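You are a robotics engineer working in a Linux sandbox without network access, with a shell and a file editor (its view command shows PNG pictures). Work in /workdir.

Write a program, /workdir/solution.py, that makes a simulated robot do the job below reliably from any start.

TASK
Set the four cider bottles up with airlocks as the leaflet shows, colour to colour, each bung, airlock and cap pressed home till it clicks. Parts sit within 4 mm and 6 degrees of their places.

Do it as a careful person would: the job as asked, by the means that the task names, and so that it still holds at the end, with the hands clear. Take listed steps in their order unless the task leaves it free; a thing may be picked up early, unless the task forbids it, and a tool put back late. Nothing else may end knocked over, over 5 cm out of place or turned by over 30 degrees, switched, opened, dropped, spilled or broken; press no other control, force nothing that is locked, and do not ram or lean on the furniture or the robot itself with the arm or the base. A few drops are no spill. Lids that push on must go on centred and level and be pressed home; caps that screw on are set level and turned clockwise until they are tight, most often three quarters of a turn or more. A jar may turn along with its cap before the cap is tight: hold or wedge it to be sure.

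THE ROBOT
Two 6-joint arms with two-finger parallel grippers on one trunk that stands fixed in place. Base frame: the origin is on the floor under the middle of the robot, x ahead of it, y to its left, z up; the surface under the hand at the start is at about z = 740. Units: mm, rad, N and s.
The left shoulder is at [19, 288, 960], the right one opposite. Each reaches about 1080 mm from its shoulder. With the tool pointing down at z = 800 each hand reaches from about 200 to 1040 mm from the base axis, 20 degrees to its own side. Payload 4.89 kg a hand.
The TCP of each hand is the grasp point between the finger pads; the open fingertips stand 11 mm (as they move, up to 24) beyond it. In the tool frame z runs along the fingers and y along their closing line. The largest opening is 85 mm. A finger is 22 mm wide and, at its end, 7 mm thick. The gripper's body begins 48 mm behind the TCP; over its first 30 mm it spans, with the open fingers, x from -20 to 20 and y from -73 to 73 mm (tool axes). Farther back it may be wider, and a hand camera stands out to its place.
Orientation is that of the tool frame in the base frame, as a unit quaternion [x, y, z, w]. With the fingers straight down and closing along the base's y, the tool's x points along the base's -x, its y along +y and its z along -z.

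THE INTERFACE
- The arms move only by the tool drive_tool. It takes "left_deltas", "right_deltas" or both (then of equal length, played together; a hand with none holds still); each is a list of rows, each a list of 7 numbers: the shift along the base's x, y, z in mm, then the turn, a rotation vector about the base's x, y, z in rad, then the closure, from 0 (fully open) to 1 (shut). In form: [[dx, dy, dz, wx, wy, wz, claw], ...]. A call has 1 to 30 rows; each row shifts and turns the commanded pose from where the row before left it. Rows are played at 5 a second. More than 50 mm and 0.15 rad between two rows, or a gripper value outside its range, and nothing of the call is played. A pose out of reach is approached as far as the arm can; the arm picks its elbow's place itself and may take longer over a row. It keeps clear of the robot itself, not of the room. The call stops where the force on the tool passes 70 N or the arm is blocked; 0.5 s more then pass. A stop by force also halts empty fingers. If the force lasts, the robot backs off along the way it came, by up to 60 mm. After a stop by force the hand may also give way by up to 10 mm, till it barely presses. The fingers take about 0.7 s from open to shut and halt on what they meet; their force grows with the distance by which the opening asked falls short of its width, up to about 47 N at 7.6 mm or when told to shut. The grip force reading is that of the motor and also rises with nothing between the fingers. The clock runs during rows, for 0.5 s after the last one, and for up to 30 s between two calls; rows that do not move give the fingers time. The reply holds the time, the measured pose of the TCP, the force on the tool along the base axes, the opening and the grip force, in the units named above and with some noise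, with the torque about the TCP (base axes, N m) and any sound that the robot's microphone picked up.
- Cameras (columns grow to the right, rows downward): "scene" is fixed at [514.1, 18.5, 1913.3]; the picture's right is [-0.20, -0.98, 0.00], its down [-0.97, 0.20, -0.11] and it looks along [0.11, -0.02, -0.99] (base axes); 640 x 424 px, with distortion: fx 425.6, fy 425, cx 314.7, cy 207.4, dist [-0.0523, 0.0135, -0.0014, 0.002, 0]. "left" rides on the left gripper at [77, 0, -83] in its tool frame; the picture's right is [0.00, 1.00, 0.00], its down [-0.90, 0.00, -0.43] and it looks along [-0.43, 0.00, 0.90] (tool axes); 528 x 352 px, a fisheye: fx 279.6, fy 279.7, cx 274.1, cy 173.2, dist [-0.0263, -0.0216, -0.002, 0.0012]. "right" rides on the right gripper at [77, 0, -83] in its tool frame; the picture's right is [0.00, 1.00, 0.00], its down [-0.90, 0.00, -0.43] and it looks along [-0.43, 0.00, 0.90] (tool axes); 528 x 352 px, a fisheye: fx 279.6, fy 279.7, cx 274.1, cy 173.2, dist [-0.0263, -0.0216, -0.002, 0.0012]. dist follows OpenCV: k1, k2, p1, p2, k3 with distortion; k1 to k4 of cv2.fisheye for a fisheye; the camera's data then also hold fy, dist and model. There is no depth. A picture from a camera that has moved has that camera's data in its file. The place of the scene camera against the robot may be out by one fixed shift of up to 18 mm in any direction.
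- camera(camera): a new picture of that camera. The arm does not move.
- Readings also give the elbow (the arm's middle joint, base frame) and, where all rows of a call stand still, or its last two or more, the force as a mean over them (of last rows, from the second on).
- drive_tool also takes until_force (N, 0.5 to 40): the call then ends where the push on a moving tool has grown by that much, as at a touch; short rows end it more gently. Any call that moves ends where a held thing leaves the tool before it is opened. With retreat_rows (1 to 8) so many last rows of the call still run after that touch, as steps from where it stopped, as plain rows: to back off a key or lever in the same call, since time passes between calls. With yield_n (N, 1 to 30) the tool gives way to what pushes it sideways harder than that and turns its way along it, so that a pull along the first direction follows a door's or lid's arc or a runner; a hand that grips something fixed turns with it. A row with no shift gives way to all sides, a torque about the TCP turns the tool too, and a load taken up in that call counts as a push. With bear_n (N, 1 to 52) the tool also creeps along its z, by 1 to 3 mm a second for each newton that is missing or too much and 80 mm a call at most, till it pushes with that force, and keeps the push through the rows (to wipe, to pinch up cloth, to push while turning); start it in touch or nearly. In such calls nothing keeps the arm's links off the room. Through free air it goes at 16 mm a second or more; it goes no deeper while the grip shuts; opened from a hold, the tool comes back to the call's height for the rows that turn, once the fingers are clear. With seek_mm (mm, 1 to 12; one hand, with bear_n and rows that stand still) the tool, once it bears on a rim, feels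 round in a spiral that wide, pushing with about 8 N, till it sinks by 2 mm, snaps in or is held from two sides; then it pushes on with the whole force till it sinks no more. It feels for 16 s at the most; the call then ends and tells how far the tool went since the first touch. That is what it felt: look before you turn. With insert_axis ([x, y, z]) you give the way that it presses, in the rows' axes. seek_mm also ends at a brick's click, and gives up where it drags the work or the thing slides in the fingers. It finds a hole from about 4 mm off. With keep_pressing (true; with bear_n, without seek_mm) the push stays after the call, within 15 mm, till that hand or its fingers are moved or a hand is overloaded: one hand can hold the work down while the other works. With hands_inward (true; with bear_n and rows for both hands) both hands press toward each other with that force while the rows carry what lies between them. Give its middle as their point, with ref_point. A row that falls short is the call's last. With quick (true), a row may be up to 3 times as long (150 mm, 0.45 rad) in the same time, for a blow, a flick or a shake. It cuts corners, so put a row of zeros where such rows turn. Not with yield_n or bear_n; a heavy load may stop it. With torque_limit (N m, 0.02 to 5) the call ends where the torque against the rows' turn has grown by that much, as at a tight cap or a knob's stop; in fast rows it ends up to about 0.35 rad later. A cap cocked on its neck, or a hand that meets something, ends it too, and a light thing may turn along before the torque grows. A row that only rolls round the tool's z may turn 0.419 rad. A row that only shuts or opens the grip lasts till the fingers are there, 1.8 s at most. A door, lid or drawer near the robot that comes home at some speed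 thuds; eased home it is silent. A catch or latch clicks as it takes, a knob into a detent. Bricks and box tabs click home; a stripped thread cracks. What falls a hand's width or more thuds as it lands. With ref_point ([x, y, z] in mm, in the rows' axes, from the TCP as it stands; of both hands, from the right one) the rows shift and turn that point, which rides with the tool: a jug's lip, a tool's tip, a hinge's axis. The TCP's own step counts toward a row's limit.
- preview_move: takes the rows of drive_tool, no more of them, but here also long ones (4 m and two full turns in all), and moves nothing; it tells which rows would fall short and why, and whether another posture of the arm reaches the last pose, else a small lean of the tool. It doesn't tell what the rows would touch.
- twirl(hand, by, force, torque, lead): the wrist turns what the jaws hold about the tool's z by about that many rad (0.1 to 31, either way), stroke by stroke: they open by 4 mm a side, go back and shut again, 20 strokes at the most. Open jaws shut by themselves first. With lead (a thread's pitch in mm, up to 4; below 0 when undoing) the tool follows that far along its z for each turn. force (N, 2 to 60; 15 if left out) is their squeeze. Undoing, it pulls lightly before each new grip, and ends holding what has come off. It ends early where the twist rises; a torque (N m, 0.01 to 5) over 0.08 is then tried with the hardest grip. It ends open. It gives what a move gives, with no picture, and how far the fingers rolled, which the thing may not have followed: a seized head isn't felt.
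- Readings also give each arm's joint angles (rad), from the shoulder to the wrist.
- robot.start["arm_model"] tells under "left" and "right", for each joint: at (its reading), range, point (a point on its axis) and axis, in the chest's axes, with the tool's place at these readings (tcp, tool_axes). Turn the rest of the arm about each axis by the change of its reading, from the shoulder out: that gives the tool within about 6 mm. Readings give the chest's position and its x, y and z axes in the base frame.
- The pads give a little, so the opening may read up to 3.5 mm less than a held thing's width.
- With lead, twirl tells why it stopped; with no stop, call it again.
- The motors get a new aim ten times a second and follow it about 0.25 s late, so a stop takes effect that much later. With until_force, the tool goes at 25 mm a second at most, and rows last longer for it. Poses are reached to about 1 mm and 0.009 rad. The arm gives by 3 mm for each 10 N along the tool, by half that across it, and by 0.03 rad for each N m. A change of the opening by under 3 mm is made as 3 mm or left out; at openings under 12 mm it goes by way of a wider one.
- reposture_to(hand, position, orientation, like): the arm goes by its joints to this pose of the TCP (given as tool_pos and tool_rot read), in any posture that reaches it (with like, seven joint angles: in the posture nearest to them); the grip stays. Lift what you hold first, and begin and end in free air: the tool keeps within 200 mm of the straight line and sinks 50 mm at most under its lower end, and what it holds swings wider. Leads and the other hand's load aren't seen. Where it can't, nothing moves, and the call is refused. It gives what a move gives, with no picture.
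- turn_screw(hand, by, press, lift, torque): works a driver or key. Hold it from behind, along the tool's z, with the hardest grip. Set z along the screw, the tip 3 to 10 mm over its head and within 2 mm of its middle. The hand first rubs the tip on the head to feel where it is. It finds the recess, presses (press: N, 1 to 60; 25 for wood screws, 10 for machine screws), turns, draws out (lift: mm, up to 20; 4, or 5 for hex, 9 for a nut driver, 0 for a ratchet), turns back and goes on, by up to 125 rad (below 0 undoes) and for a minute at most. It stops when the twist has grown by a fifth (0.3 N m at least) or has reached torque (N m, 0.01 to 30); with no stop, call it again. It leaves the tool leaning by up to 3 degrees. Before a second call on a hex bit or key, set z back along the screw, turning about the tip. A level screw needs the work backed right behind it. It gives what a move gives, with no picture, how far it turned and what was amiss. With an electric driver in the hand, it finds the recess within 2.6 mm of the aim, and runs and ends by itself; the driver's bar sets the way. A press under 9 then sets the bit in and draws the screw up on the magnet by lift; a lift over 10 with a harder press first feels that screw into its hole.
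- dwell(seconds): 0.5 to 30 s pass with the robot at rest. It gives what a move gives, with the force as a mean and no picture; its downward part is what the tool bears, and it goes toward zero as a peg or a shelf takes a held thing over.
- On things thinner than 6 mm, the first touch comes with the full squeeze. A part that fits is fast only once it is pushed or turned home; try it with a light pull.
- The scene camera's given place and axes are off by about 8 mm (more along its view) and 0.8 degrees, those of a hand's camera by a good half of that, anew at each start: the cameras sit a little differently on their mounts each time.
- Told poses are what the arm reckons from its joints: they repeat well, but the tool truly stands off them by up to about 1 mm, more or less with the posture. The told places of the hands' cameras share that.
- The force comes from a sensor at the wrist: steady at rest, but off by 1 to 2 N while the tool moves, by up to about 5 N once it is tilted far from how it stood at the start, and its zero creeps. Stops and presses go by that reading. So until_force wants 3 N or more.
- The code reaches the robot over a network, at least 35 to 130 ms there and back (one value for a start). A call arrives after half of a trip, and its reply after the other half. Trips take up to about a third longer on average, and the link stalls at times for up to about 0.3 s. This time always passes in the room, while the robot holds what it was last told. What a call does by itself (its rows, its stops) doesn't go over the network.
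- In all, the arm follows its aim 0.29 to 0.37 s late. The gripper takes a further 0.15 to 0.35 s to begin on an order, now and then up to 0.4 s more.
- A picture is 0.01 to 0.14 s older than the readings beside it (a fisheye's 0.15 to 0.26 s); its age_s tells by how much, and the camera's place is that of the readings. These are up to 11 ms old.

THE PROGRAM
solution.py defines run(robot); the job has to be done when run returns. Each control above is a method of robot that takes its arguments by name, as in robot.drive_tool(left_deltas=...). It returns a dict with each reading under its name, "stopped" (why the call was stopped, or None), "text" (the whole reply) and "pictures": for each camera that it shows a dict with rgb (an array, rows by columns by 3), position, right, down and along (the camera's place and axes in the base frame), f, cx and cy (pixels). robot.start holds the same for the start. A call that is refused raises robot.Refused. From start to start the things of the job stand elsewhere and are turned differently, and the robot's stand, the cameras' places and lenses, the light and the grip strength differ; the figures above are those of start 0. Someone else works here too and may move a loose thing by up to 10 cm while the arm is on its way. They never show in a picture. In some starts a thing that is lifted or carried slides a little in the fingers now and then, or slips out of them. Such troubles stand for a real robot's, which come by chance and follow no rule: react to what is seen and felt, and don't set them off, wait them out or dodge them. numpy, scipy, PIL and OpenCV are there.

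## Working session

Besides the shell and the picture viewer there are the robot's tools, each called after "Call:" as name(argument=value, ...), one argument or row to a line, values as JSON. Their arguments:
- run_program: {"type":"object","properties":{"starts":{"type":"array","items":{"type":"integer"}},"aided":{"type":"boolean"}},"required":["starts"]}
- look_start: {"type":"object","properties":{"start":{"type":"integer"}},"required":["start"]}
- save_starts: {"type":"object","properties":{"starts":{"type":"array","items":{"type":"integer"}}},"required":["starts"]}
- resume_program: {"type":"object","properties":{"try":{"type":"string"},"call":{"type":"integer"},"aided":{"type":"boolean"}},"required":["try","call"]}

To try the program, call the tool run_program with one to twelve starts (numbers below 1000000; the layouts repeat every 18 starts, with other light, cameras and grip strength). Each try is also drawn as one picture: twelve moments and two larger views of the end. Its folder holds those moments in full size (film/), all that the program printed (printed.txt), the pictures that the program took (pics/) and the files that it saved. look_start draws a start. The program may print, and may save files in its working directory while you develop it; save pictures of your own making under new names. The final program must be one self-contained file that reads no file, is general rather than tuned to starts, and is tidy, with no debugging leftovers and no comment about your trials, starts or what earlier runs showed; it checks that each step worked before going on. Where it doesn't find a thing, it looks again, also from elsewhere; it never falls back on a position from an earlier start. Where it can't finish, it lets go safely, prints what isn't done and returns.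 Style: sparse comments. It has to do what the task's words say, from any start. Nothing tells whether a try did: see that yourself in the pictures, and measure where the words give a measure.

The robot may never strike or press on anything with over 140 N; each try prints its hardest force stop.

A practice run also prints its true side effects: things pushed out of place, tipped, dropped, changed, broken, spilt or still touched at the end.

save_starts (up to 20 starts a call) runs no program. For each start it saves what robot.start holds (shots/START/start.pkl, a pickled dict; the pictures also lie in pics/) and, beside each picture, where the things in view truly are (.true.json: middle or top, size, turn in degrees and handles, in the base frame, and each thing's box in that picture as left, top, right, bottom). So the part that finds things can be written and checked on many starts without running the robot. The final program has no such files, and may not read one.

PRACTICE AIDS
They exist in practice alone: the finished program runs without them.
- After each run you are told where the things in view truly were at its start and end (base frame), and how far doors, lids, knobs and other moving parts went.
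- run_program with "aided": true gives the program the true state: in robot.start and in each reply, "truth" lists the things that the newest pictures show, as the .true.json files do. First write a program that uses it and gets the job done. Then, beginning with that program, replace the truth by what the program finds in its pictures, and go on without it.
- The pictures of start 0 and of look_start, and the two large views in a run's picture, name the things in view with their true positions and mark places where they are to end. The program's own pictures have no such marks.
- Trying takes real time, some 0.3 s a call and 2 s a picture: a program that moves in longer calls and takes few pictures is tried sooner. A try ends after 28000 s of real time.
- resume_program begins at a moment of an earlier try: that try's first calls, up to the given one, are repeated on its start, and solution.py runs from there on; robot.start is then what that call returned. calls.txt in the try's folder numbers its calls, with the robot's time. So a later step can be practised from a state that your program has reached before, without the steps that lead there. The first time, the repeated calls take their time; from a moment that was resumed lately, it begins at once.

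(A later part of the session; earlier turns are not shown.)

```bash
cd /workdir && cat src/40_arm.py src/50_plan.py
```

```text
# The robot rounds each row to these steps.
GRAIN = np.array([0.1, 0.1, 0.1, 0.001, 0.001, 0.001])


class Arm:
    """One arm with its gripper and camera. A held part's pose follows the tool."""

    def __init__(self, robot, name):
        self.robot, self.name = robot, name
        self.side = 1 if name == "left" else -1
        model = robot.start["arm_model"][name]
        points, axes = np.array(model["point"]), np.array(model["axis"])
        self.base = points[0] + robot.start["chest position"]
        self.upper, self.fore = (norm(np.cross(points[i] - points[j], axes[1])) for i, j in ((3, 1), (4, 3)))
        self.offset = (points[5] - points[0]) @ axes[1]
        self.wrist = abs((points[6] - points[5]) @ axes[5])
        self.hand = abs((model["tcp"] - points[5]) @ axes[6])
        self.rest = Pose(np.array([420, 560 * self.side, TABLE + 360]), tool_axes(heading(0), 0))
        self.mount = np.zeros(6)
        self.held, self.claw, self.clicked = None, 0.0, False
        self.read(robot.start)
        self.aim = self.pose

    def read(self, reply):
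        pose = Pose(np.array(reply[f"{self.name}_tool_pos"], float),
                    Rotation.from_quat(reply[f"{self.name}_tool_rot"]).as_matrix())
        if self.held:
            change = pose.axes @ self.pose.axes.T
            self.held.shift(pose.p + change @ (self.held.p - self.pose.p) - self.held.p, turn_vector(change))
        self.pose, self.width = pose, reply[f"{self.name}_width"]
        self.force = np.array(reply[f"{self.name}_contact_force"], float)
        self.torque = np.array(reply[f"{self.name}_ft_torque"], float)  #D
        self.clicked |= any(word in str(reply.get("heard")) for word in ("snap", "click"))

    def swing(self, pose):
        """The heading of the plane in which the arm bends."""
        wrist = pose.backed(self.hand).p - self.base
        return bearing(wrist) - np.arcsin(np.clip(self.offset / norm(wrist[..., :2], axis=-1), -1, 1))

    def posture(self, pose):
        """How hard the poses are for the arm (infinite if out of reach), and points along its wrist and forearm."""
        along, wrist, swing = pose.axes[..., 2], pose.backed(self.hand).p, self.swing(pose)
        lateral = heading(swing + np.pi / 2)
        link = unit(np.cross(along, lateral))
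        knee = wrist - self.wrist * link
        end = knee - self.offset * lateral
        stretch = norm(end - self.base, axis=-1)
        slack = self.upper + self.fore - stretch
        roll = np.arccos(np.clip(-(link * pose.axes[..., 0]).sum(-1), -1, 1))
        folded = -np.sign(self.offset) * (along * lateral).sum(-1) > 0.8
        possible = ((slack > 10) & (stretch > 200) & (roll < 2.95) & (along[..., 2] < -0.42)
                    & (self.side * swing > -1.05) & ~folded)
        strain = 2 * np.exp(-slack / 15) + np.exp(4 * (roll - 2.9)) + 0.1 * roll + (1 + along[..., 2])
        cosine = (self.fore ** 2 + stretch ** 2 - self.upper ** 2) / (2 * self.fore * stretch)
        cosine, back = np.clip(cosine, -1, 1)[..., None], unit(self.base - end)
        forearm = cosine * back + np.sqrt(1 - cosine ** 2) * np.cross(lateral, back)
        points = [wrist + 30 * along, wrist - 25 * along, knee + 40 * link, knee - 25 * link, (knee + end) / 2,
                  end - 0.15 * self.offset * lateral] + [end + d * forearm for d in (50, 110, 170, 230)]
        return np.where(possible, strain, np.inf), np.stack(points, -2)

    def gaps(self, pose, width, things, load=None):
        balls = hand_balls(width) if load is None else np.vstack([hand_balls(width), load])
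        limb = self.posture(pose)[1]
        return clearance(np.concatenate([pose.place(balls[:, :3]), limb], -2),
                         np.append(balls[:, 3], [55] * limb.shape[-2]), things)

    def drive(self, rows, **options):
        """Plays the rows. Returns whether a touch that was asked for ended them."""
        for i in range(0, len(rows), 30):
            chunk = [[*map(float, row), self.claw] for row in rows[i:i + 30]]
            try:
                reply = self.robot.drive_tool(**{f"{self.name}_deltas": chunk}, **options)
            except self.robot.Refused as refusal:
                self.aim = self.pose
                raise Trouble(f"a move was refused: {refusal}") from None
            self.read(reply)
            trace(self, reply, len(chunk), options)  #D
            if reply["stopped"]:
                self.aim = self.pose
            if self.held and self.width < 4:
                part, self.held, self.aim = self.held, None, self.pose
                raise Trouble(f"the {part} is not in the hand")
            if reply["stopped"] and not options:
                raise Trouble(f"the {self.name} arm was stopped: {reply['stopped']}")
            if reply["stopped"]:
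                return True
        return False

    def follow(self, way, leeway=4, **options):
        p, axes = np.vstack([[self.aim.p], way.p]), np.vstack([[self.aim.axes], way.axes])
        rows = np.hstack([np.diff(p, axis=0), turn_vector(axes[1:] @ np.swapaxes(axes[:-1], 1, 2))])
        rows = np.diff(np.round(rows.cumsum(0) / GRAIN), axis=0, prepend=0) * GRAIN
        self.aim = way[-1]
        touched = self.drive(np.vstack([rows, np.zeros(6)]), **options)
        off, askew = self.pose.p - self.aim.p, turn_vector(self.pose.axes @ self.aim.axes.T)
        if norm(off) > leeway or norm(askew) > leeway / 80:
            self.aim = self.pose
            raise Trouble(f"the {self.name} arm fell short")
        if norm(off) < 3:
            self.aim = Pose(self.aim.p + 0.2 * off, turn(0.2 * askew) @ self.aim.axes)
        return touched

    def slide(self, goal, stride=20, leeway=4):
        self.follow(between(self.aim, goal, stride), leeway)

    def touch(self, goal, force=5, stride=4):
        return self.follow(between(self.aim, goal, stride), 3 + force, until_force=force)

    def grip(self, width):
        if abs(closure(width) - self.claw) > 0.01:
            self.claw = closure(width)
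            self.drive(np.zeros((1, 6)))

    def route(self, goal, things):
        """The lowest clear way to the goal: up, across and down. If need be, the hand draws in to turn."""
        load = None
        if self.held:
            load = part_balls(self.held)
            load[:, :3] = (load[:, :3] - self.pose.p) @ self.pose.axes

        def least_gap(way):
            return np.min(self.gaps(way, self.width, things, load))

        def clear(way, gap):
            return np.isfinite(self.posture(way)[0][:-1]).all() and least_gap(way) > gap

        def drawn_in(pose, by=0, to=np.inf):
            outward = heading(self.swing(pose))
            return pose.moved(-max(by, (pose.p - self.base) @ outward - to) * outward)

        def exits(pose, level):
            tops = [drawn_in(pose, by).moved(max(0, level - pose.p[2]) * UP) for by in (0, 35, 110)]
            return [top for top in tops if clear(between(pose, top, 10), min(least_gap(pose) - 1.5, 4))]

        start = self.aim
        for span, level in product((np.inf, 560), np.arange(min(start.p[2], goal.p[2]), TABLE + 480, 20)):
            for a, d, laps in product(exits(start, level), exits(goal, level), (0, 1, -1)):
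                b, c = drawn_in(a, to=span), drawn_in(d, to=span)
                if all(clear(leg, 14) for leg in (between(a, b, 12), between(b, c, 12, laps), between(c, d, 12))):
                    return (between(start, a, 25), between(a, b, 42), between(b, c, 42, laps), between(c, d, 42),
                            between(d, goal, 20))
        raise Trouble(f"the {self.name} arm finds no clear way")

    def travel(self, goal, things):
        for leg in self.route(goal, things):
            if len(leg.p) > 1 or norm(leg.p - self.aim.p) + norm(leg.axes - self.aim.axes) > 0.01:
                self.follow(leg)

    def look(self):
        picture = self.robot.camera(camera=self.name)["pictures"][self.name]
        view = View(picture, self.mount, [self.pose.place(corners) for corners in finger_outlines(self.width)])
        snapshot(self, view)  #D
        return view


# Ways to hold each part: the heights on it that the pads stay over (from above) or under (from below),
# how far they stay back from its axis, its width there, and a cost.
HOLDS = {
    "bottle": [(43, 65, 0, 33, 0)],
    "bung": [(2.5, 11.8, 0, 35, 0)],
    "airlock": [(0, 30, 0, 34, 0), (14, 44, 0, 34, 0.3), (-12, 16, 0, 34, 0.3), (0, 30, 6, 34, 1.5),
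                (-45, -19, 0, 9.4, 2)],
    "float": [(10, -10, 0, 21, 0), (0, 0, 6.5, 21, 2)],
    "cap": [(-4.8, 4.8, 0, 41, 0)],
}
LEAN_COST = {"bottle": 2, "bung": 2, "airlock": 0.7, "float": 3, "cap": 3}
SPINS = np.radians(np.arange(0, 360, 10))
PAD = 11.0
RELAY_COST = 6.0


@dataclass(frozen=True)
class Grip:
    pitch: float
    height: float
    setback: float
    width: float
    cost: float
    roll: float = 0.0

    def pose(self, part, spin):
        """The tool's pose when it holds the part from this side."""
        front = part.label if part.label is not None else heading(0) if abs(part.axis[2]) > 0.7 else -UP
        side = unit(np.cross(part.axis, front))
        ahead = heading(spin) @ np.array([np.cross(side, part.axis), side, part.axis])
        pads = part.p + self.height * part.axis - self.setback * np.sign(self.pitch) * ahead
        axes = tool_axes(ahead, self.pitch, part.axis) @ turn(self.roll * UP)
        return Pose(pads, axes).backed(tip_depth(self.width) - PAD)


def grips_for(kind):
    grips = []
    for (floor, ceiling, setback, width, cost), pitch in product(HOLDS[kind], np.radians(np.arange(-180, 180, 15))):
        down = np.cos(pitch)
        corner = PAD * (abs(down) + abs(np.sin(pitch)))
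        height = floor + corner if down > -0.01 else ceiling - corner
        if HALF[kind] * abs(down) - height * down <= 27:
            grips.append(Grip(pitch, height, setback, width, cost))
    if kind == "airlock":  # by its two ends, for when it lies along something
        grips += [Grip(np.pi / 2, 0, 0, 2 * HALF[kind], 2, roll) for roll in (-np.pi / 2, np.pi / 2)]
    return grips


def pushes_for(kind):
    """Ways to set the lowest edges of both fingertips on the part's top."""
    pitches = np.radians([0, 15, -15, 30, -30, 45, -45])
    return [Grip(pitch, HALF[kind] + PAD * (c + s), PAD * (s - c), 22, 4 * s)
            for pitch, c, s in zip(pitches, np.cos(pitches), np.abs(np.sin(pitches)))]


GRIPS = {kind: grips_for(kind) for kind in KINDS}


@dataclass
class Transfer:
    """Taking a part with one grip and setting it down as `target` shows it."""
    cost: float
    arm: Arm
    grip: Grip
    take_spin: float
    leave_spin: float
    target: Part


def approach(pose):
    """The poses that the hand passes on its way to and from this one."""
    stops = [pose, pose.backed(25), pose.backed(55), pose.moved(30 * UP), pose.moved(30 * UP).backed(45)]
    return Pose(np.array([s.p for s in stops]), np.array([s.axes for s in stops]))


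def effort(part, arms, things, grips=None):
    """The cost of holding the part where it is, by arm, grip and spin."""
    grips = grips or GRIPS[part.kind]
    poses = [grip.pose(part, SPINS) for grip in grips]
    poses = approach(Pose(np.array([s.p for s in poses]), np.array([s.axes for s in poses])))
    widths = np.array([grip.width for grip in grips])[:, None]
    costs = []
    for arm in arms:
        cost = arm.posture(poses)[0].max(0)
        for width in np.unique(widths):
            chosen = np.isfinite(cost) & (widths == width)
            if chosen.any():
                gap, headroom = (g.min(0) for g in arm.gaps(poses[:, chosen], min(width + 8, WIDE), things))
                cost[chosen] += np.where((gap > 1.5) & (headroom > 1.5), 4 * np.exp(-np.abs(gap) / 6), np.inf)
        costs.append(cost)
    return np.array(costs)


def transfer(part, taking, target, leaving, arms):
    grips = GRIPS[part.kind]
    lean = np.sin([grip.pitch for grip in grips])
    awkward = (2 * LEAN_COST[part.kind] + (lean < 0)) * lean ** 2 * (1 if target.home else 0.2)
    cost = taking[..., None] + leaving[..., None, :] + (awkward + [grip.cost for grip in grips])[:, None, None]
    if part.kind == "bottle":
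        off = np.abs(wrap(SPINS[:, None] - SPINS))
        cost = cost + (3 * (off > 0.01) if target.home else 0) + 0.5 * off
    best = np.unravel_index(cost.argmin(), cost.shape)
    return Transfer(cost[best], arms[best[0]], grips[best[1]], SPINS[best[2]], SPINS[best[3]], target)


def free_spots(area, things, arms):
    """A few open places on the table that both arms reach well."""
    lattice = product(np.arange(480, 900, 20.0), np.arange(-400, 401, 20.0))
    spots = np.array([(*spot, TABLE + 10) for spot in lattice if cv2.pointPolygonTest(area, spot, True) > 0])
    room = np.min([thing.distance(spots) for thing in things], 0)
    worth = 5 * np.minimum(room, 70) - np.max([norm(spots - arm.base, axis=1) for arm in arms], 0).clip(800)
    chosen = []
    for i in np.argsort(-worth):
        if room[i] > 42 and len(chosen) < 4 and all(norm(spots[i] - other) > 80 for other in chosen):
            chosen.append(spots[i])
    return [spot - 10 * UP for spot in chosen]


def stopovers(part, spots):
    """Ways in which the part could wait at these spots for a new grip."""
    poses = []
    if part.kind != "airlock":
        poses += [(spot + HALF[part.kind] * UP, UP) for spot in spots]
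    if part.kind == "airlock" or part.axis[2] < 0.7:
        poses += [(spot + RADIUS[part.kind] * UP, a) for spot in spots for a in heading(np.arange(6) * np.pi / 3)]
    return [replace(part, p=p, axis=axis, home=False) for p, axis in poses]


def cheapest(options):
    best = min(options, key=lambda option: option.cost, default=None)
    return best if best and np.isfinite(best.cost) else None


def relays(part, taking, goal, seating, arms, things, area):
    """Transfers to a stopover, each with the cost of the whole way to the goal."""
    options = []
    for stop in stopovers(part, free_spots(area, things, arms)) if np.isfinite(taking).any() else []:
        waiting = effort(stop, arms, things)
        options.append(transfer(part, taking, stop, waiting, arms))
        options[-1].cost += RELAY_COST + min(transfer(stop, waiting, goal, seating, arms).cost, 40)
    return options


def vantages(point, side, distance):
    """Tool poses from which the camera sees the point, and how far each is from the wished slant view."""
    swing, slope = np.radians(list(product((0, 35, -35, 75, -75, 130, -130, 180), (45, 58, 72)))).T
    rays = -np.cos(slope)[:, None] * heading(bearing(side) + swing) - np.sin(slope)[:, None] * UP
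    axes = tool_axes(heading(SPINS[::2, None]), np.radians([-30, -15, 0, 15, 30, 45])).reshape(-1, 3, 3)
    seen = np.einsum("ri,aij->raj", rays, axes)
    awry = ((seen[..., 0] + 0.24) / 0.27) ** 2 + (seen[..., 1] / 0.5) ** 2
    ray, tool = np.nonzero((awry < 1) & (seen[..., 2] > 0))
    poses = Pose(point - distance * rays[ray] - axes[tool] @ LENS, axes[tool])
    return poses, awry[ray, tool] + 2 * np.abs(swing[ray]) + 3 * slope[ray]
```

```bash
cd /workdir && cat src/60_job.py src/70_work.py
```

```text
# Where the left hand surveys from: x, y, height over the table, heading and pitch. The right hand mirrors it.
SURVEY = [(560, 450, 280, 0, 0), (850, 420, 280, 0, 0), (850, 130, 280, 0, 0), (560, 130, 280, 0, 0),
          (740, 160, 220, 110, 15), (700, 180, 220, 55, 0), (720, 200, 210, 30, -20), (620, 260, 210, -30, 22),
          (700, 240, 220, -90, 0), (760, 220, 220, -150, -15)]


class Bench:
    """What is known about the table, and the looking that keeps it up to date."""

    def __init__(self, robot):
        self.arms = [Arm(robot, "left"), Arm(robot, "right")]
        self.parts = [Part(kind, "white" if kind == "float" else colour) for kind in KINDS for colour in COLOURS]
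        self.stacks = {colour: [] for colour in COLOURS}
        self.stand = self.rack = self.leaflet = self.pockets = self.area = None
        self.last_seen = {}
        _D['job'] = self  #D

    def scene(self, *without):
        known = [self.stand, self.rack, self.leaflet] + [part for part in self.parts if part.p is not None]
        return [thing for thing in known if thing and thing not in without]

    def goal(self, part, colour):
        """The part as it is to sit on this colour's stack. A label not yet read goes to the robot's side."""
        stack, label = self.stacks[colour], None
        below = stack[0].p if stack else self.stand.p + self.pockets[colour] * self.stand.axes[:, 0]
        if part.kind == "bottle":
            front = -self.stand.axes[:, 1]
            label = front if part.clarity >= LEGIBLE or front[0] < 0 else -front
        return replace(part, p=np.append(below[:2], TABLE + HOME[part.kind]), axis=UP, label=label, home=True)

    def travel(self, arm, pose):
        if arm is not self.arm:
            self.travel(self.arm, self.arm.rest)
            self.arm = arm
        idle = [Box(a.pose.p + 180 * UP, np.eye(3), np.array([120, 80, 200])) for a in self.arms if a is not arm]
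        arm.travel(pose, self.scene(arm.held) + idle)

    def survey(self):
        features, views = [], []
        for arm in self.arms:
            arm.slide(arm.rest, 42)
        for arm in self.arms:
            for x, y, z, yaw, pitch in SURVEY:
                axes = tool_axes(heading(np.radians(yaw * arm.side)), np.radians(pitch))
                self.travel(arm, Pose(np.array([x, y * arm.side, TABLE + z]), axes))
                views.append(arm.look())
            features.append(calibrate(views[-len(SURVEY):]))
        self.leaflet = find_leaflet(np.vstack(features))
        self.rack = find_block(views, "brown", RACK_SIZE)
        if not self.place_stand(views):
            self.search_stand()
        self.discover(views, False)
        for part in self.parts:
            self.search(part)
        self.area = cv2.convexHull(np.float32([thing.p[:2] for thing in self.scene(self.leaflet)]))

    def place_stand(self, views):
        """Finds the stand in the pictures; what is on it goes along. Returns whether it was there."""
        mounted = [part for stack in self.stacks.values() for part in stack]
        stand = find_block(views, "wood", STAND_SIZE, mounted)
        pockets = stand and read_tags(stand, views)
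        log('stand', stand and stand.p, pockets)  #D
        if pockets:
            for part in mounted:
                change = stand.axes @ self.stand.axes.T
                part.shift(stand.p + change @ (part.p - self.stand.p) - part.p, turn_vector(change))
            self.stand, self.pockets = stand, pockets
        return bool(pockets)

    def search_stand(self):
        for spot in self.spots_near(self.stand.p if self.stand else np.array([750, 0, TABLE])):
            if self.place_stand([self.view_of(spot, heading(angle), 330) for angle in (1.4, np.pi, -1.4)]):
                return
        raise Trouble("the stand was not found")

    @staticmethod
    def spots_near(point):
        spots = [np.array([x, y, TABLE]) for x in (580, 880) for y in (-500, -250, 0, 250, 520)]
        return [np.append(point[:2], TABLE)] + sorted(spots, key=lambda spot: norm(spot - point))

    def discover(self, views, upset):
        """Looks through the pictures for the parts whose places are not known."""
        for colour in COLOURS + ("white",):
            lost = [part for part in self.parts if part.colour == colour and part.p is None]
            kinds = [kind for kind in KINDS if any(part.kind == kind for part in lost)]
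            for found, quality in detect(colour, kinds, views, self.scene(), upset) if lost else []:
                part = next((part for part in lost if part.kind == found.kind and part.p is None), None)
                log('found', found, found.p, found.axis, '%.2f' % quality, bool(part))  #D
                if part and quality > 0.5:
                    part.p, part.axis = found.p, found.axis
                    if part.kind == "bottle":
                        part.views = tuple(views)
                        read_label(part, views, self.scene())

    def view_of(self, point, side, distance=240):
        poses, cost = vantages(point, side, distance)
        roomy = [np.min(arm.gaps(poses, WIDE, self.scene()), 0) > 25 for arm in self.arms]
        costs = np.where(roomy, [cost + arm.posture(poses)[0] + 2 * (arm is not self.arm) for arm in self.arms], np.inf)
        which, best = np.unravel_index(costs.argmin(), costs.shape)
        if not np.isfinite(costs[which, best]):
            raise Trouble("there is no place to look from")
        self.travel(self.arms[which], poses[best])
        self.arm.grip(WIDE)
        return self.arm.look()

    def look_at_label(self, bottle):
        """Reads the label anew. A poor reading does not displace a better one that was carried along."""
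        for _ in range(2):
            bottle.views += (self.view_of(bottle.p, bottle.label),)
            self.sight(bottle, best_views(bottle.p, bottle.views[:-1], 3) + [bottle.views[-1]])
            trial = replace(bottle)
            read_label(trial, bottle.views, self.scene(bottle))
            log('label', bottle, '%.1f %.2f' % (np.degrees(bearing(bottle.label)), bottle.clarity), '-> %.1f %.2f' % (np.degrees(bearing(trial.label)), trial.clarity))  #D
            confirmed = trial.label @ bottle.label > 0.97
            if trial.clarity >= min(bottle.clarity, LEGIBLE):
                bottle.label, bottle.clarity = trial.label, trial.clarity
            if confirmed or trial.clarity >= LEGIBLE:
                return

    def forget(self, part):
        if part.p is not None:
            self.last_seen[part] = part.p
        part.p, part.clarity, part.views = None, 0.0, ()

    def find_on_seat(self, part, colour):
        """Looks whether a part that was lost near its seat has come to rest there."""
        goal, scene = self.goal(part, colour), self.scene()
        if part not in self.last_seen or norm(self.last_seen[part] - goal.p) > 110:
            return
        views = [self.view_of(goal.p, side, 200) for side in heading([2.4, -2.4])]
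        trials = [replace(goal, p=goal.p + share * ENTRY[part.kind] * UP, label=None) for share in (0, 0.5, 1)]
        shares = [fit([t], views, scene, (3, 3, 3, 0.02, 0.02, 1e-4), reaches=(8, 4, 2))[0] for t in trials]
        marks = np.sqrt([share * score(t, views, scene) for t, share in zip(trials, shares)])
        log('on seat?', part, marks, [t.p - goal.p for t in trials])  #D
        if marks.max() > 0.55:
            part.p, part.axis = trials[marks.argmax()].p, trials[marks.argmax()].axis

    def search_around(self, part, spot, sides):
        """Looks from two sides, and then more closely at whatever may be the part."""
        views = [self.view_of(spot, side, 330) for side in sides]
        for found, _ in detect(part.colour, [part.kind], views, self.scene(), True)[:2]:
            if part.p is None:
                ends = (found.axis, -found.axis) if found.kind in HOLLOW and abs(found.axis[2]) < 0.7 else sides
                self.discover([self.view_of(found.p, side, 200) for side in ends] + views, True)

    def search(self, part):
        """Looks for a lost part, first where it was last and then all over the table. Returns whether it is found."""
        spots = self.spots_near(self.last_seen.get(part, self.stand.p))
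        if part.p is None: log('search', part, spots[0])  #D
        for sides, spot in product(heading([[2.0, -2.0], [3.1, 1.0]]), spots):
            if part.p is None:
                with suppress(Trouble):
                    self.search_around(part, spot, sides)
        return part.p is not None

    def sight(self, part, views):
        """Refines a resting part's place, and makes sure that the newest picture shows it there."""
        trial, scene = replace(part), self.scene(part)
        fit([trial], views, scene, play(part), reaches=(7, 4, 2))
        share, due = fit([replace(trial)], views[-1:], scene, play(part), reaches=(2,))
        overlap, area = agreement(trial, views[-1], scene)
        log('sight', part, trial.p, 'moved', trial.p - part.p, trial.axis, 'share %.2f/%d overlap %.2f/%d' % (share, due, overlap, area))  #D
        if (due >= 20 and share < min(0.35, due / 200) and overlap < 0.8) or (area > 500 and overlap + share < 0.7):
            raise Trouble(f"the {part} is no longer there")
        if due >= 20 and share > 0.45:
            part.p, part.axis = trial.p, trial.axis


FLOAT_FALL = 11.5
TRIAL_OFFSETS = np.array([0] + [1.3] * 4 + [2.4] * 6)[:, None] * heading(2.4 * np.arange(11))
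ATTEMPTS = 10


class Job(Bench):
    def opening(self, pose, width, *without):
        """The opening that leaves the most room both to the part and to its neighbours."""
        def room(opening):
            return min((opening - width) / 2, self.arm.gaps(approach(pose)[:3], opening, self.scene(*without))[0].min())

        return max(np.minimum(width + np.array([8, 12, 18, 26]), WIDE), key=room)

    def take(self, part, move):
        arm, views = move.arm, []
        pose = move.grip.pose(part, move.take_spin)
        self.travel(arm, pose.moved(30 * UP).backed(45))
        arm.grip(self.opening(pose, move.grip.width, part))
        arm.slide(pose.backed(55))
        for _ in range(1 if part.kind == "float" else 2):  # a float fades in the hand's shadow
            views.append(arm.look())
            self.sight(part, views)
            pose = move.grip.pose(part, move.take_spin)
            if len(views) == 1:
                arm.slide(pose.backed(48))
            if norm(pose.p - arm.pose.p) > 1 and arm.touch(pose, 6):
                raise Trouble(f"the hand met something at the {part}")
        arm.grip(0)
        if not 0.6 * move.grip.width < arm.width < move.grip.width + 3:
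            raise Trouble(f"the grip missed the {part}")
        closing = arm.pose.axes[:, 1]
        part.p = part.p - (part.p - arm.pose.p) @ closing * closing
        if not move.grip.roll:
            part.axis = unit(part.axis - part.axis @ closing * closing)
        arm.held, part.views = part, ()
        arm.slide(arm.aim.moved(30 * UP), 10)

    def let_go(self, *without):
        arm = self.arm
        part, arm.held = arm.held, None
        arm.slide(arm.pose, leeway=10)
        arm.grip(self.opening(arm.pose, max(arm.width, HOLDS[part.kind][0][3]), part, *without))
        arm.slide(arm.aim.backed(55), 12, 10)

    def check_hold(self, views):
        """Measures how the part sits in the fingers. If it does not show there, it may have sunk or swung."""
        arm, part = self.arm, self.arm.held
        pads = arm.pose.backed(PAD - tip_depth(arm.width)).p
        if part.kind == "bung" and arm.width < 32:  # squashed, it has no known outline
            return

        def attempt(sink, swing, spread):
            trial, spin = replace(part), swing * arm.pose.axes[:, 1]
            trial.shift((turn(spin) - np.eye(3)) @ (part.p - pads) - sink * UP, spin)
            share, due = fit([trial], views, self.scene(part), spread, arm.pose.axes, pads, (9, 5, 3, 2))
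            return share * (due > 15), trial

        share, found = attempt(0, 0, (1, 1, 0.3, 0.005, 0.02, 0.005))
        first = share  #D
        needed = 0.45
        if share < 0.4:
            slips = product((0, 5, 10), (0, 0.2, -0.2, 0.45, -0.45))
            share, found = max((attempt(*slip, (2, 1, 1, 0.005, 0.1, 0.005)) for slip in slips), key=lambda a: a[0])
            needed = 0.65
        log('hold', part, 'moved(tool)', (found.p - part.p) @ arm.pose.axes, 'axis', part.axis, found.axis, 'share %.2f' % (share * (share > needed)), 'first %.2f' % first, 'w', arm.width)  #D
        if share > needed:
            part.p, part.axis = found.p, found.axis

    def check_seat(self, colour, views):
        """Measures where the stack stands, which has some play in its pocket."""
        stack = [part for part in self.stacks[colour] if part.kind != "float"]
        if stack:
            trials = [replace(part) for part in stack]
            share, due = fit(trials, views, self.scene(*stack), (2, 2, 0.01, 1e-4, 1e-4, 1e-4), reaches=(6, 3, 2))
            log('seat', stack[-1], trials[0].p, 'moved', trials[0].p - stack[0].p, 'share %.2f/%d' % (share, due))  #D
            if share > 0.3 and share * due > 12:
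                move = trials[0].p - stack[0].p
                for part in self.stacks[colour]:
                    part.p = part.p + move

    def bringing(self, place, axis=UP):
        """The tool pose that brings the held part to this place."""
        arm = self.arm
        change = turn(np.cross(arm.held.axis, axis))
        return Pose(place + change @ (arm.pose.p - arm.held.p), change @ arm.pose.axes)

    def set_down(self, stop, grip, spin):
        arm, part = self.arm, self.arm.held
        self.travel(arm, grip.pose(stop, spin).moved(30 * UP))
        self.check_hold([arm.look()])
        arm.slide(self.bringing(stop.p + 28 * UP, stop.axis))
        if not arm.touch(arm.aim.moved(-45 * UP), 4, 2.5):
            raise Trouble(f"the {part} did not meet the table")
        part.p, part.axis = np.append(part.p[:2], stop.p[2]), stop.axis
        self.let_go()

    def press(self, zero, pushes):
        """Pushes straight down, harder and harder, till the part clicks or the fingers slide."""
        arm = self.arm
        along, start = arm.pose.axes[:, 2], arm.pose.p[2]
        give = 0.15 * np.eye(3) + 0.15 * np.outer(along, along) + 0.22 * np.outer(UP, UP)
        for push in pushes:
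            if arm.clicked or arm.pose.p[2] < start - 5:
                break
            arm.slide(arm.aim.moved(give @ (arm.force - zero - push * UP)), 3, 60)

    def lower(self, part, place):
        """Feels down toward the place. Returns whether the part went in, and not onto the rim."""
        arm, entry = self.arm, ENTRY[part.kind]
        bottom = FLOAT_FALL if part.kind == "float" else -7
        for force in (4, 7):
            touched = arm.touch(arm.aim.moved((place[2] + bottom - part.p[2]) * UP), force, 2)
            proud = part.p[2] - place[2]
            log('TOUCH', part, touched, 'rel', part.p - place)  #D
            if not touched or proud < 4:
                return touched or part.kind != "bottle"
        part.p = part.p - np.clip(proud - entry, 0, 12) * UP  # an early touch means that it hangs lower than thought
        return proud < max(0.55 * entry, entry - 12)

    def seat(self, part, colour, move):
        arm, entry = move.arm, ENTRY[part.kind]

        def take_aim():
            views = [arm.look()]
            self.check_hold(views)
            self.check_seat(colour, views)
            return self.goal(part, colour).p

        self.travel(arm, move.grip.pose(move.target, move.leave_spin).moved(30 * UP).backed(45))
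        place = take_aim()
        for offset in TRIAL_OFFSETS:
            arm.slide(self.bringing(place + (entry + 6) * UP), 12, 10)
            place, zero = take_aim(), arm.force
            arm.slide(self.bringing(place + offset + (entry + 2) * UP), leeway=10)
            if self.lower(part, place):
                if part.kind in CLICKING:
                    self.press(zero, (12, 22, 30))
                log('SEATED', part, 'rel', part.p - place, arm.clicked)  #D
                self.let_go(*self.stacks[colour])
                part.p, part.axis = place, UP
                return
            arm.slide(arm.pose.moved((place[2] + entry + 3 - part.p[2]) * UP), 8, 10)
        raise Misfit(f"the {part} would not go home")

    def push_home(self, part, colour):
        """Presses a part that stands on its seat home with the fingertips."""
        pushes = pushes_for(part.kind)
        cost = effort(part, self.arms, self.scene(part, *self.stacks[colour]), pushes)
        cost += [[[push.cost + (arm is not self.arm)] for push in pushes] for arm in self.arms]
        which, push, spin = np.unravel_index(cost.argmin(), cost.shape)
        if not np.isfinite(cost.min()):
            raise Trouble(f"no hand reaches the top of the {part}")
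        arm, pose = self.arms[which], pushes[push].pose(part, SPINS[spin])
        self.travel(arm, pose.moved(30 * UP).backed(20))
        self.sight(part, [arm.look()])
        arm.grip(pushes[push].width)
        arm.slide(pushes[push].pose(part, SPINS[spin]).moved(15 * UP))
        zero = arm.force
        if arm.touch(arm.aim.moved(-25 * UP), 4, 2):
            self.press(zero, (15, 28, 38, 46, 53, 57))
        with suppress(Trouble):  # the robot may take the push for a hold, and stop as it ends
            arm.slide(arm.pose.moved(30 * UP), 12)
        log('PUSHED', part, arm.clicked)  #D
        if not arm.clicked:
            raise Trouble(f"the {part} did not click")

    def plan(self, part, colour, doubts, coming=()):
        """The next transfer on the part's way home. With things to come in its way, it is one to a stopover."""
        goal, things = self.goal(part, colour), self.scene(part)
        goal.p[2] += FLOAT_FALL if part.kind == "float" else 0
        failures = [[[doubts.count((arm, grip))] for grip in GRIPS[part.kind]] for arm in self.arms]
        taking = effort(part, self.arms, things) + failures
        seating = effort(goal, self.arms, self.scene(part, *self.stacks[colour]))
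        options = [] if coming else [transfer(part, taking, goal, seating, self.arms)]
        if coming or options[0].cost > RELAY_COST + 2 + taking.min() + seating.min():
            options += relays(part, taking, goal, seating, self.arms, things + list(coming), self.area)
        log_plan(part, cheapest(options))  #D
        return cheapest(options)

    def carry_out(self, part, colour, move):
        """Makes the transfer. If it fails with the part in hand, the part goes back to where it was."""
        origin = replace(part)
        try:
            self.take(part, move)
            if move.target.home:
                self.seat(part, colour, move)
            else:
                self.set_down(move.target, move.grip, move.leave_spin)
        except Trouble:
            if self.arm.held:
                self.set_down(origin, move.grip, move.take_spin)
            raise

    def withdraw(self):
        """Frees the hand after a mishap."""
        arm = self.arm
        with suppress(Trouble):
            if arm.held:
                arm.touch(arm.aim.moved((TABLE - arm.held.p[2]) * UP), 4)
                self.let_go()
            else:
                arm.grip(min(arm.width + 12, WIDE) if arm.claw == 1 else arm.width)
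                arm.slide(arm.aim.backed(45), 12, 20)

    def sits(self, part, colour):
        goal = self.goal(part, colour)
        return norm(part.p - goal.p) < 5 and part.axis[2] > 0.98

    def faces_front(self, part):
        return part.label is None or -part.label @ self.stand.axes[:, 1] > np.cos(np.radians(3))

    def advance(self, part, colour, doubts):
        """Brings the part a step nearer to its place. Returns whether there is more to try."""
        if part.kind in CLICKING and any(arm.clicked for arm in self.arms):
            part.p, part.axis, part.home = self.goal(part, colour).p, UP, True
            return False
        if part.p is None:
            self.find_on_seat(part, colour)
            if not self.search(part):
                print(f"the {part} was not found")
                return False
        if part.kind == "bottle" and part.clarity < LEGIBLE:
            self.look_at_label(part)
        if not (self.sits(part, colour) and self.faces_front(part)):
            move = self.plan(part, colour, doubts)
            if not move:
                return self.make_room(part)
            doubts.append((move.arm, move.grip))
            self.carry_out(part, colour, move)
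            doubts.pop()
            if not move.target.home or part.kind in CLICKING:
                return True
        if part.kind in CLICKING:
            self.push_home(part, colour)
            return True
        if part.kind == "bottle":
            self.look_at_label(part)
            part.clarity = max(part.clarity, LEGIBLE)
        else:
            self.sight(part, [self.arm.look()])
        part.home = self.sits(part, colour) and self.faces_front(part)
        return not part.home

    def mishap(self, part, trouble):
        print(f"{trouble}; looking again")
        log('TROUBLE', trouble)  #D
        self.withdraw()
        if isinstance(trouble, Misfit) and part.kind == "bottle":
            with suppress(Trouble):
                self.search_stand()
        self.forget(part)
        _D['mishaps'] = _D.get('mishaps', 0) + 1  #D
        if _D['mishaps'] > 9: raise trouble  #D

    def install(self, kind, colour):
        part = min((p for p in self.parts if p.kind == kind and p.colour in (colour, "white") and not p.home),
                   key=lambda p: np.inf if p.p is None else norm(p.p - self.goal(p, colour).p))
        doubts = []
        for arm in self.arms:
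            arm.clicked = False
        for _ in range(ATTEMPTS):
            try:
                if not self.advance(part, colour, doubts):
                    break
            except Trouble as trouble:
                self.mishap(part, trouble)
        if part.home:
            self.stacks[colour].append(part)
            if kind in ("bung", "airlock"):
                self.check_seat(colour, [self.arm.look()])

    def to_come(self, part):
        """The stacks as they will stand when it is this part's turn."""
        kinds = KINDS[:KINDS.index(part.kind) + 1]
        return [self.goal(Part(kind, colour), colour) for kind, colour in product(kinds, COLOURS)]

    def bring_forward(self, parts):
        """Moves parts to open places where the bottles won't shut them in. Returns those that can't be had yet."""
        remaining = []
        for part in parts:
            colour = part.colour if part.colour in COLOURS else COLOURS[1]
            move = self.plan(part, colour, [], self.to_come(part))
            if not move:
                remaining.append(part)
                continue
            try:
                self.carry_out(part, colour, move)
            except Trouble as trouble:
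                self.mishap(part, trouble)
        return remaining

    def make_room(self, part):
        """Moves loose neighbours out of the fingers' way. Returns whether there were any to move."""
        near = [p for p in self.parts if p in self.scene(part) and not p.home and p.distance(part.p) < 65]
        return len(self.bring_forward(near)) < len(near)

    def is_shut_in(self, part):
        if part.kind == "bottle" or part.p is None:
            return False
        fixtures = [thing for thing in self.scene() if isinstance(thing, Box)]
        now, later = (effort(part, self.arms, fixtures + more).min() for more in ([], self.to_come(part)))
        return later > min(now, 20) + 3

    def work(self):
        self.survey()
        shut_in = [part for part in self.parts if self.is_shut_in(part)]
        for kind, colour in product(KINDS, 2 * COLOURS):  # what fails gets a second turn after its fellows
            if len(self.stacks[colour]) == KINDS.index(kind):
                shut_in = self.bring_forward(shut_in) if kind == "bottle" else []
                self.install(kind, colour)

    def finish(self):
        if self.arm.held:
            self.withdraw()
        with suppress(Trouble):
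            self.travel(self.arm, self.arm.rest)
        missing = [f"{colour} {kind}" for colour in COLOURS for kind in KINDS[len(self.stacks[colour]):]]
        print(f"Not done: {', '.join(missing)}." if missing else "All four bottles are set up.")


def run(robot):
    job = Job(robot)
    try:
        job.work()
    except Trouble as trouble:
        print(f"Giving up: {trouble}.")
    finally:
        job.finish()
```

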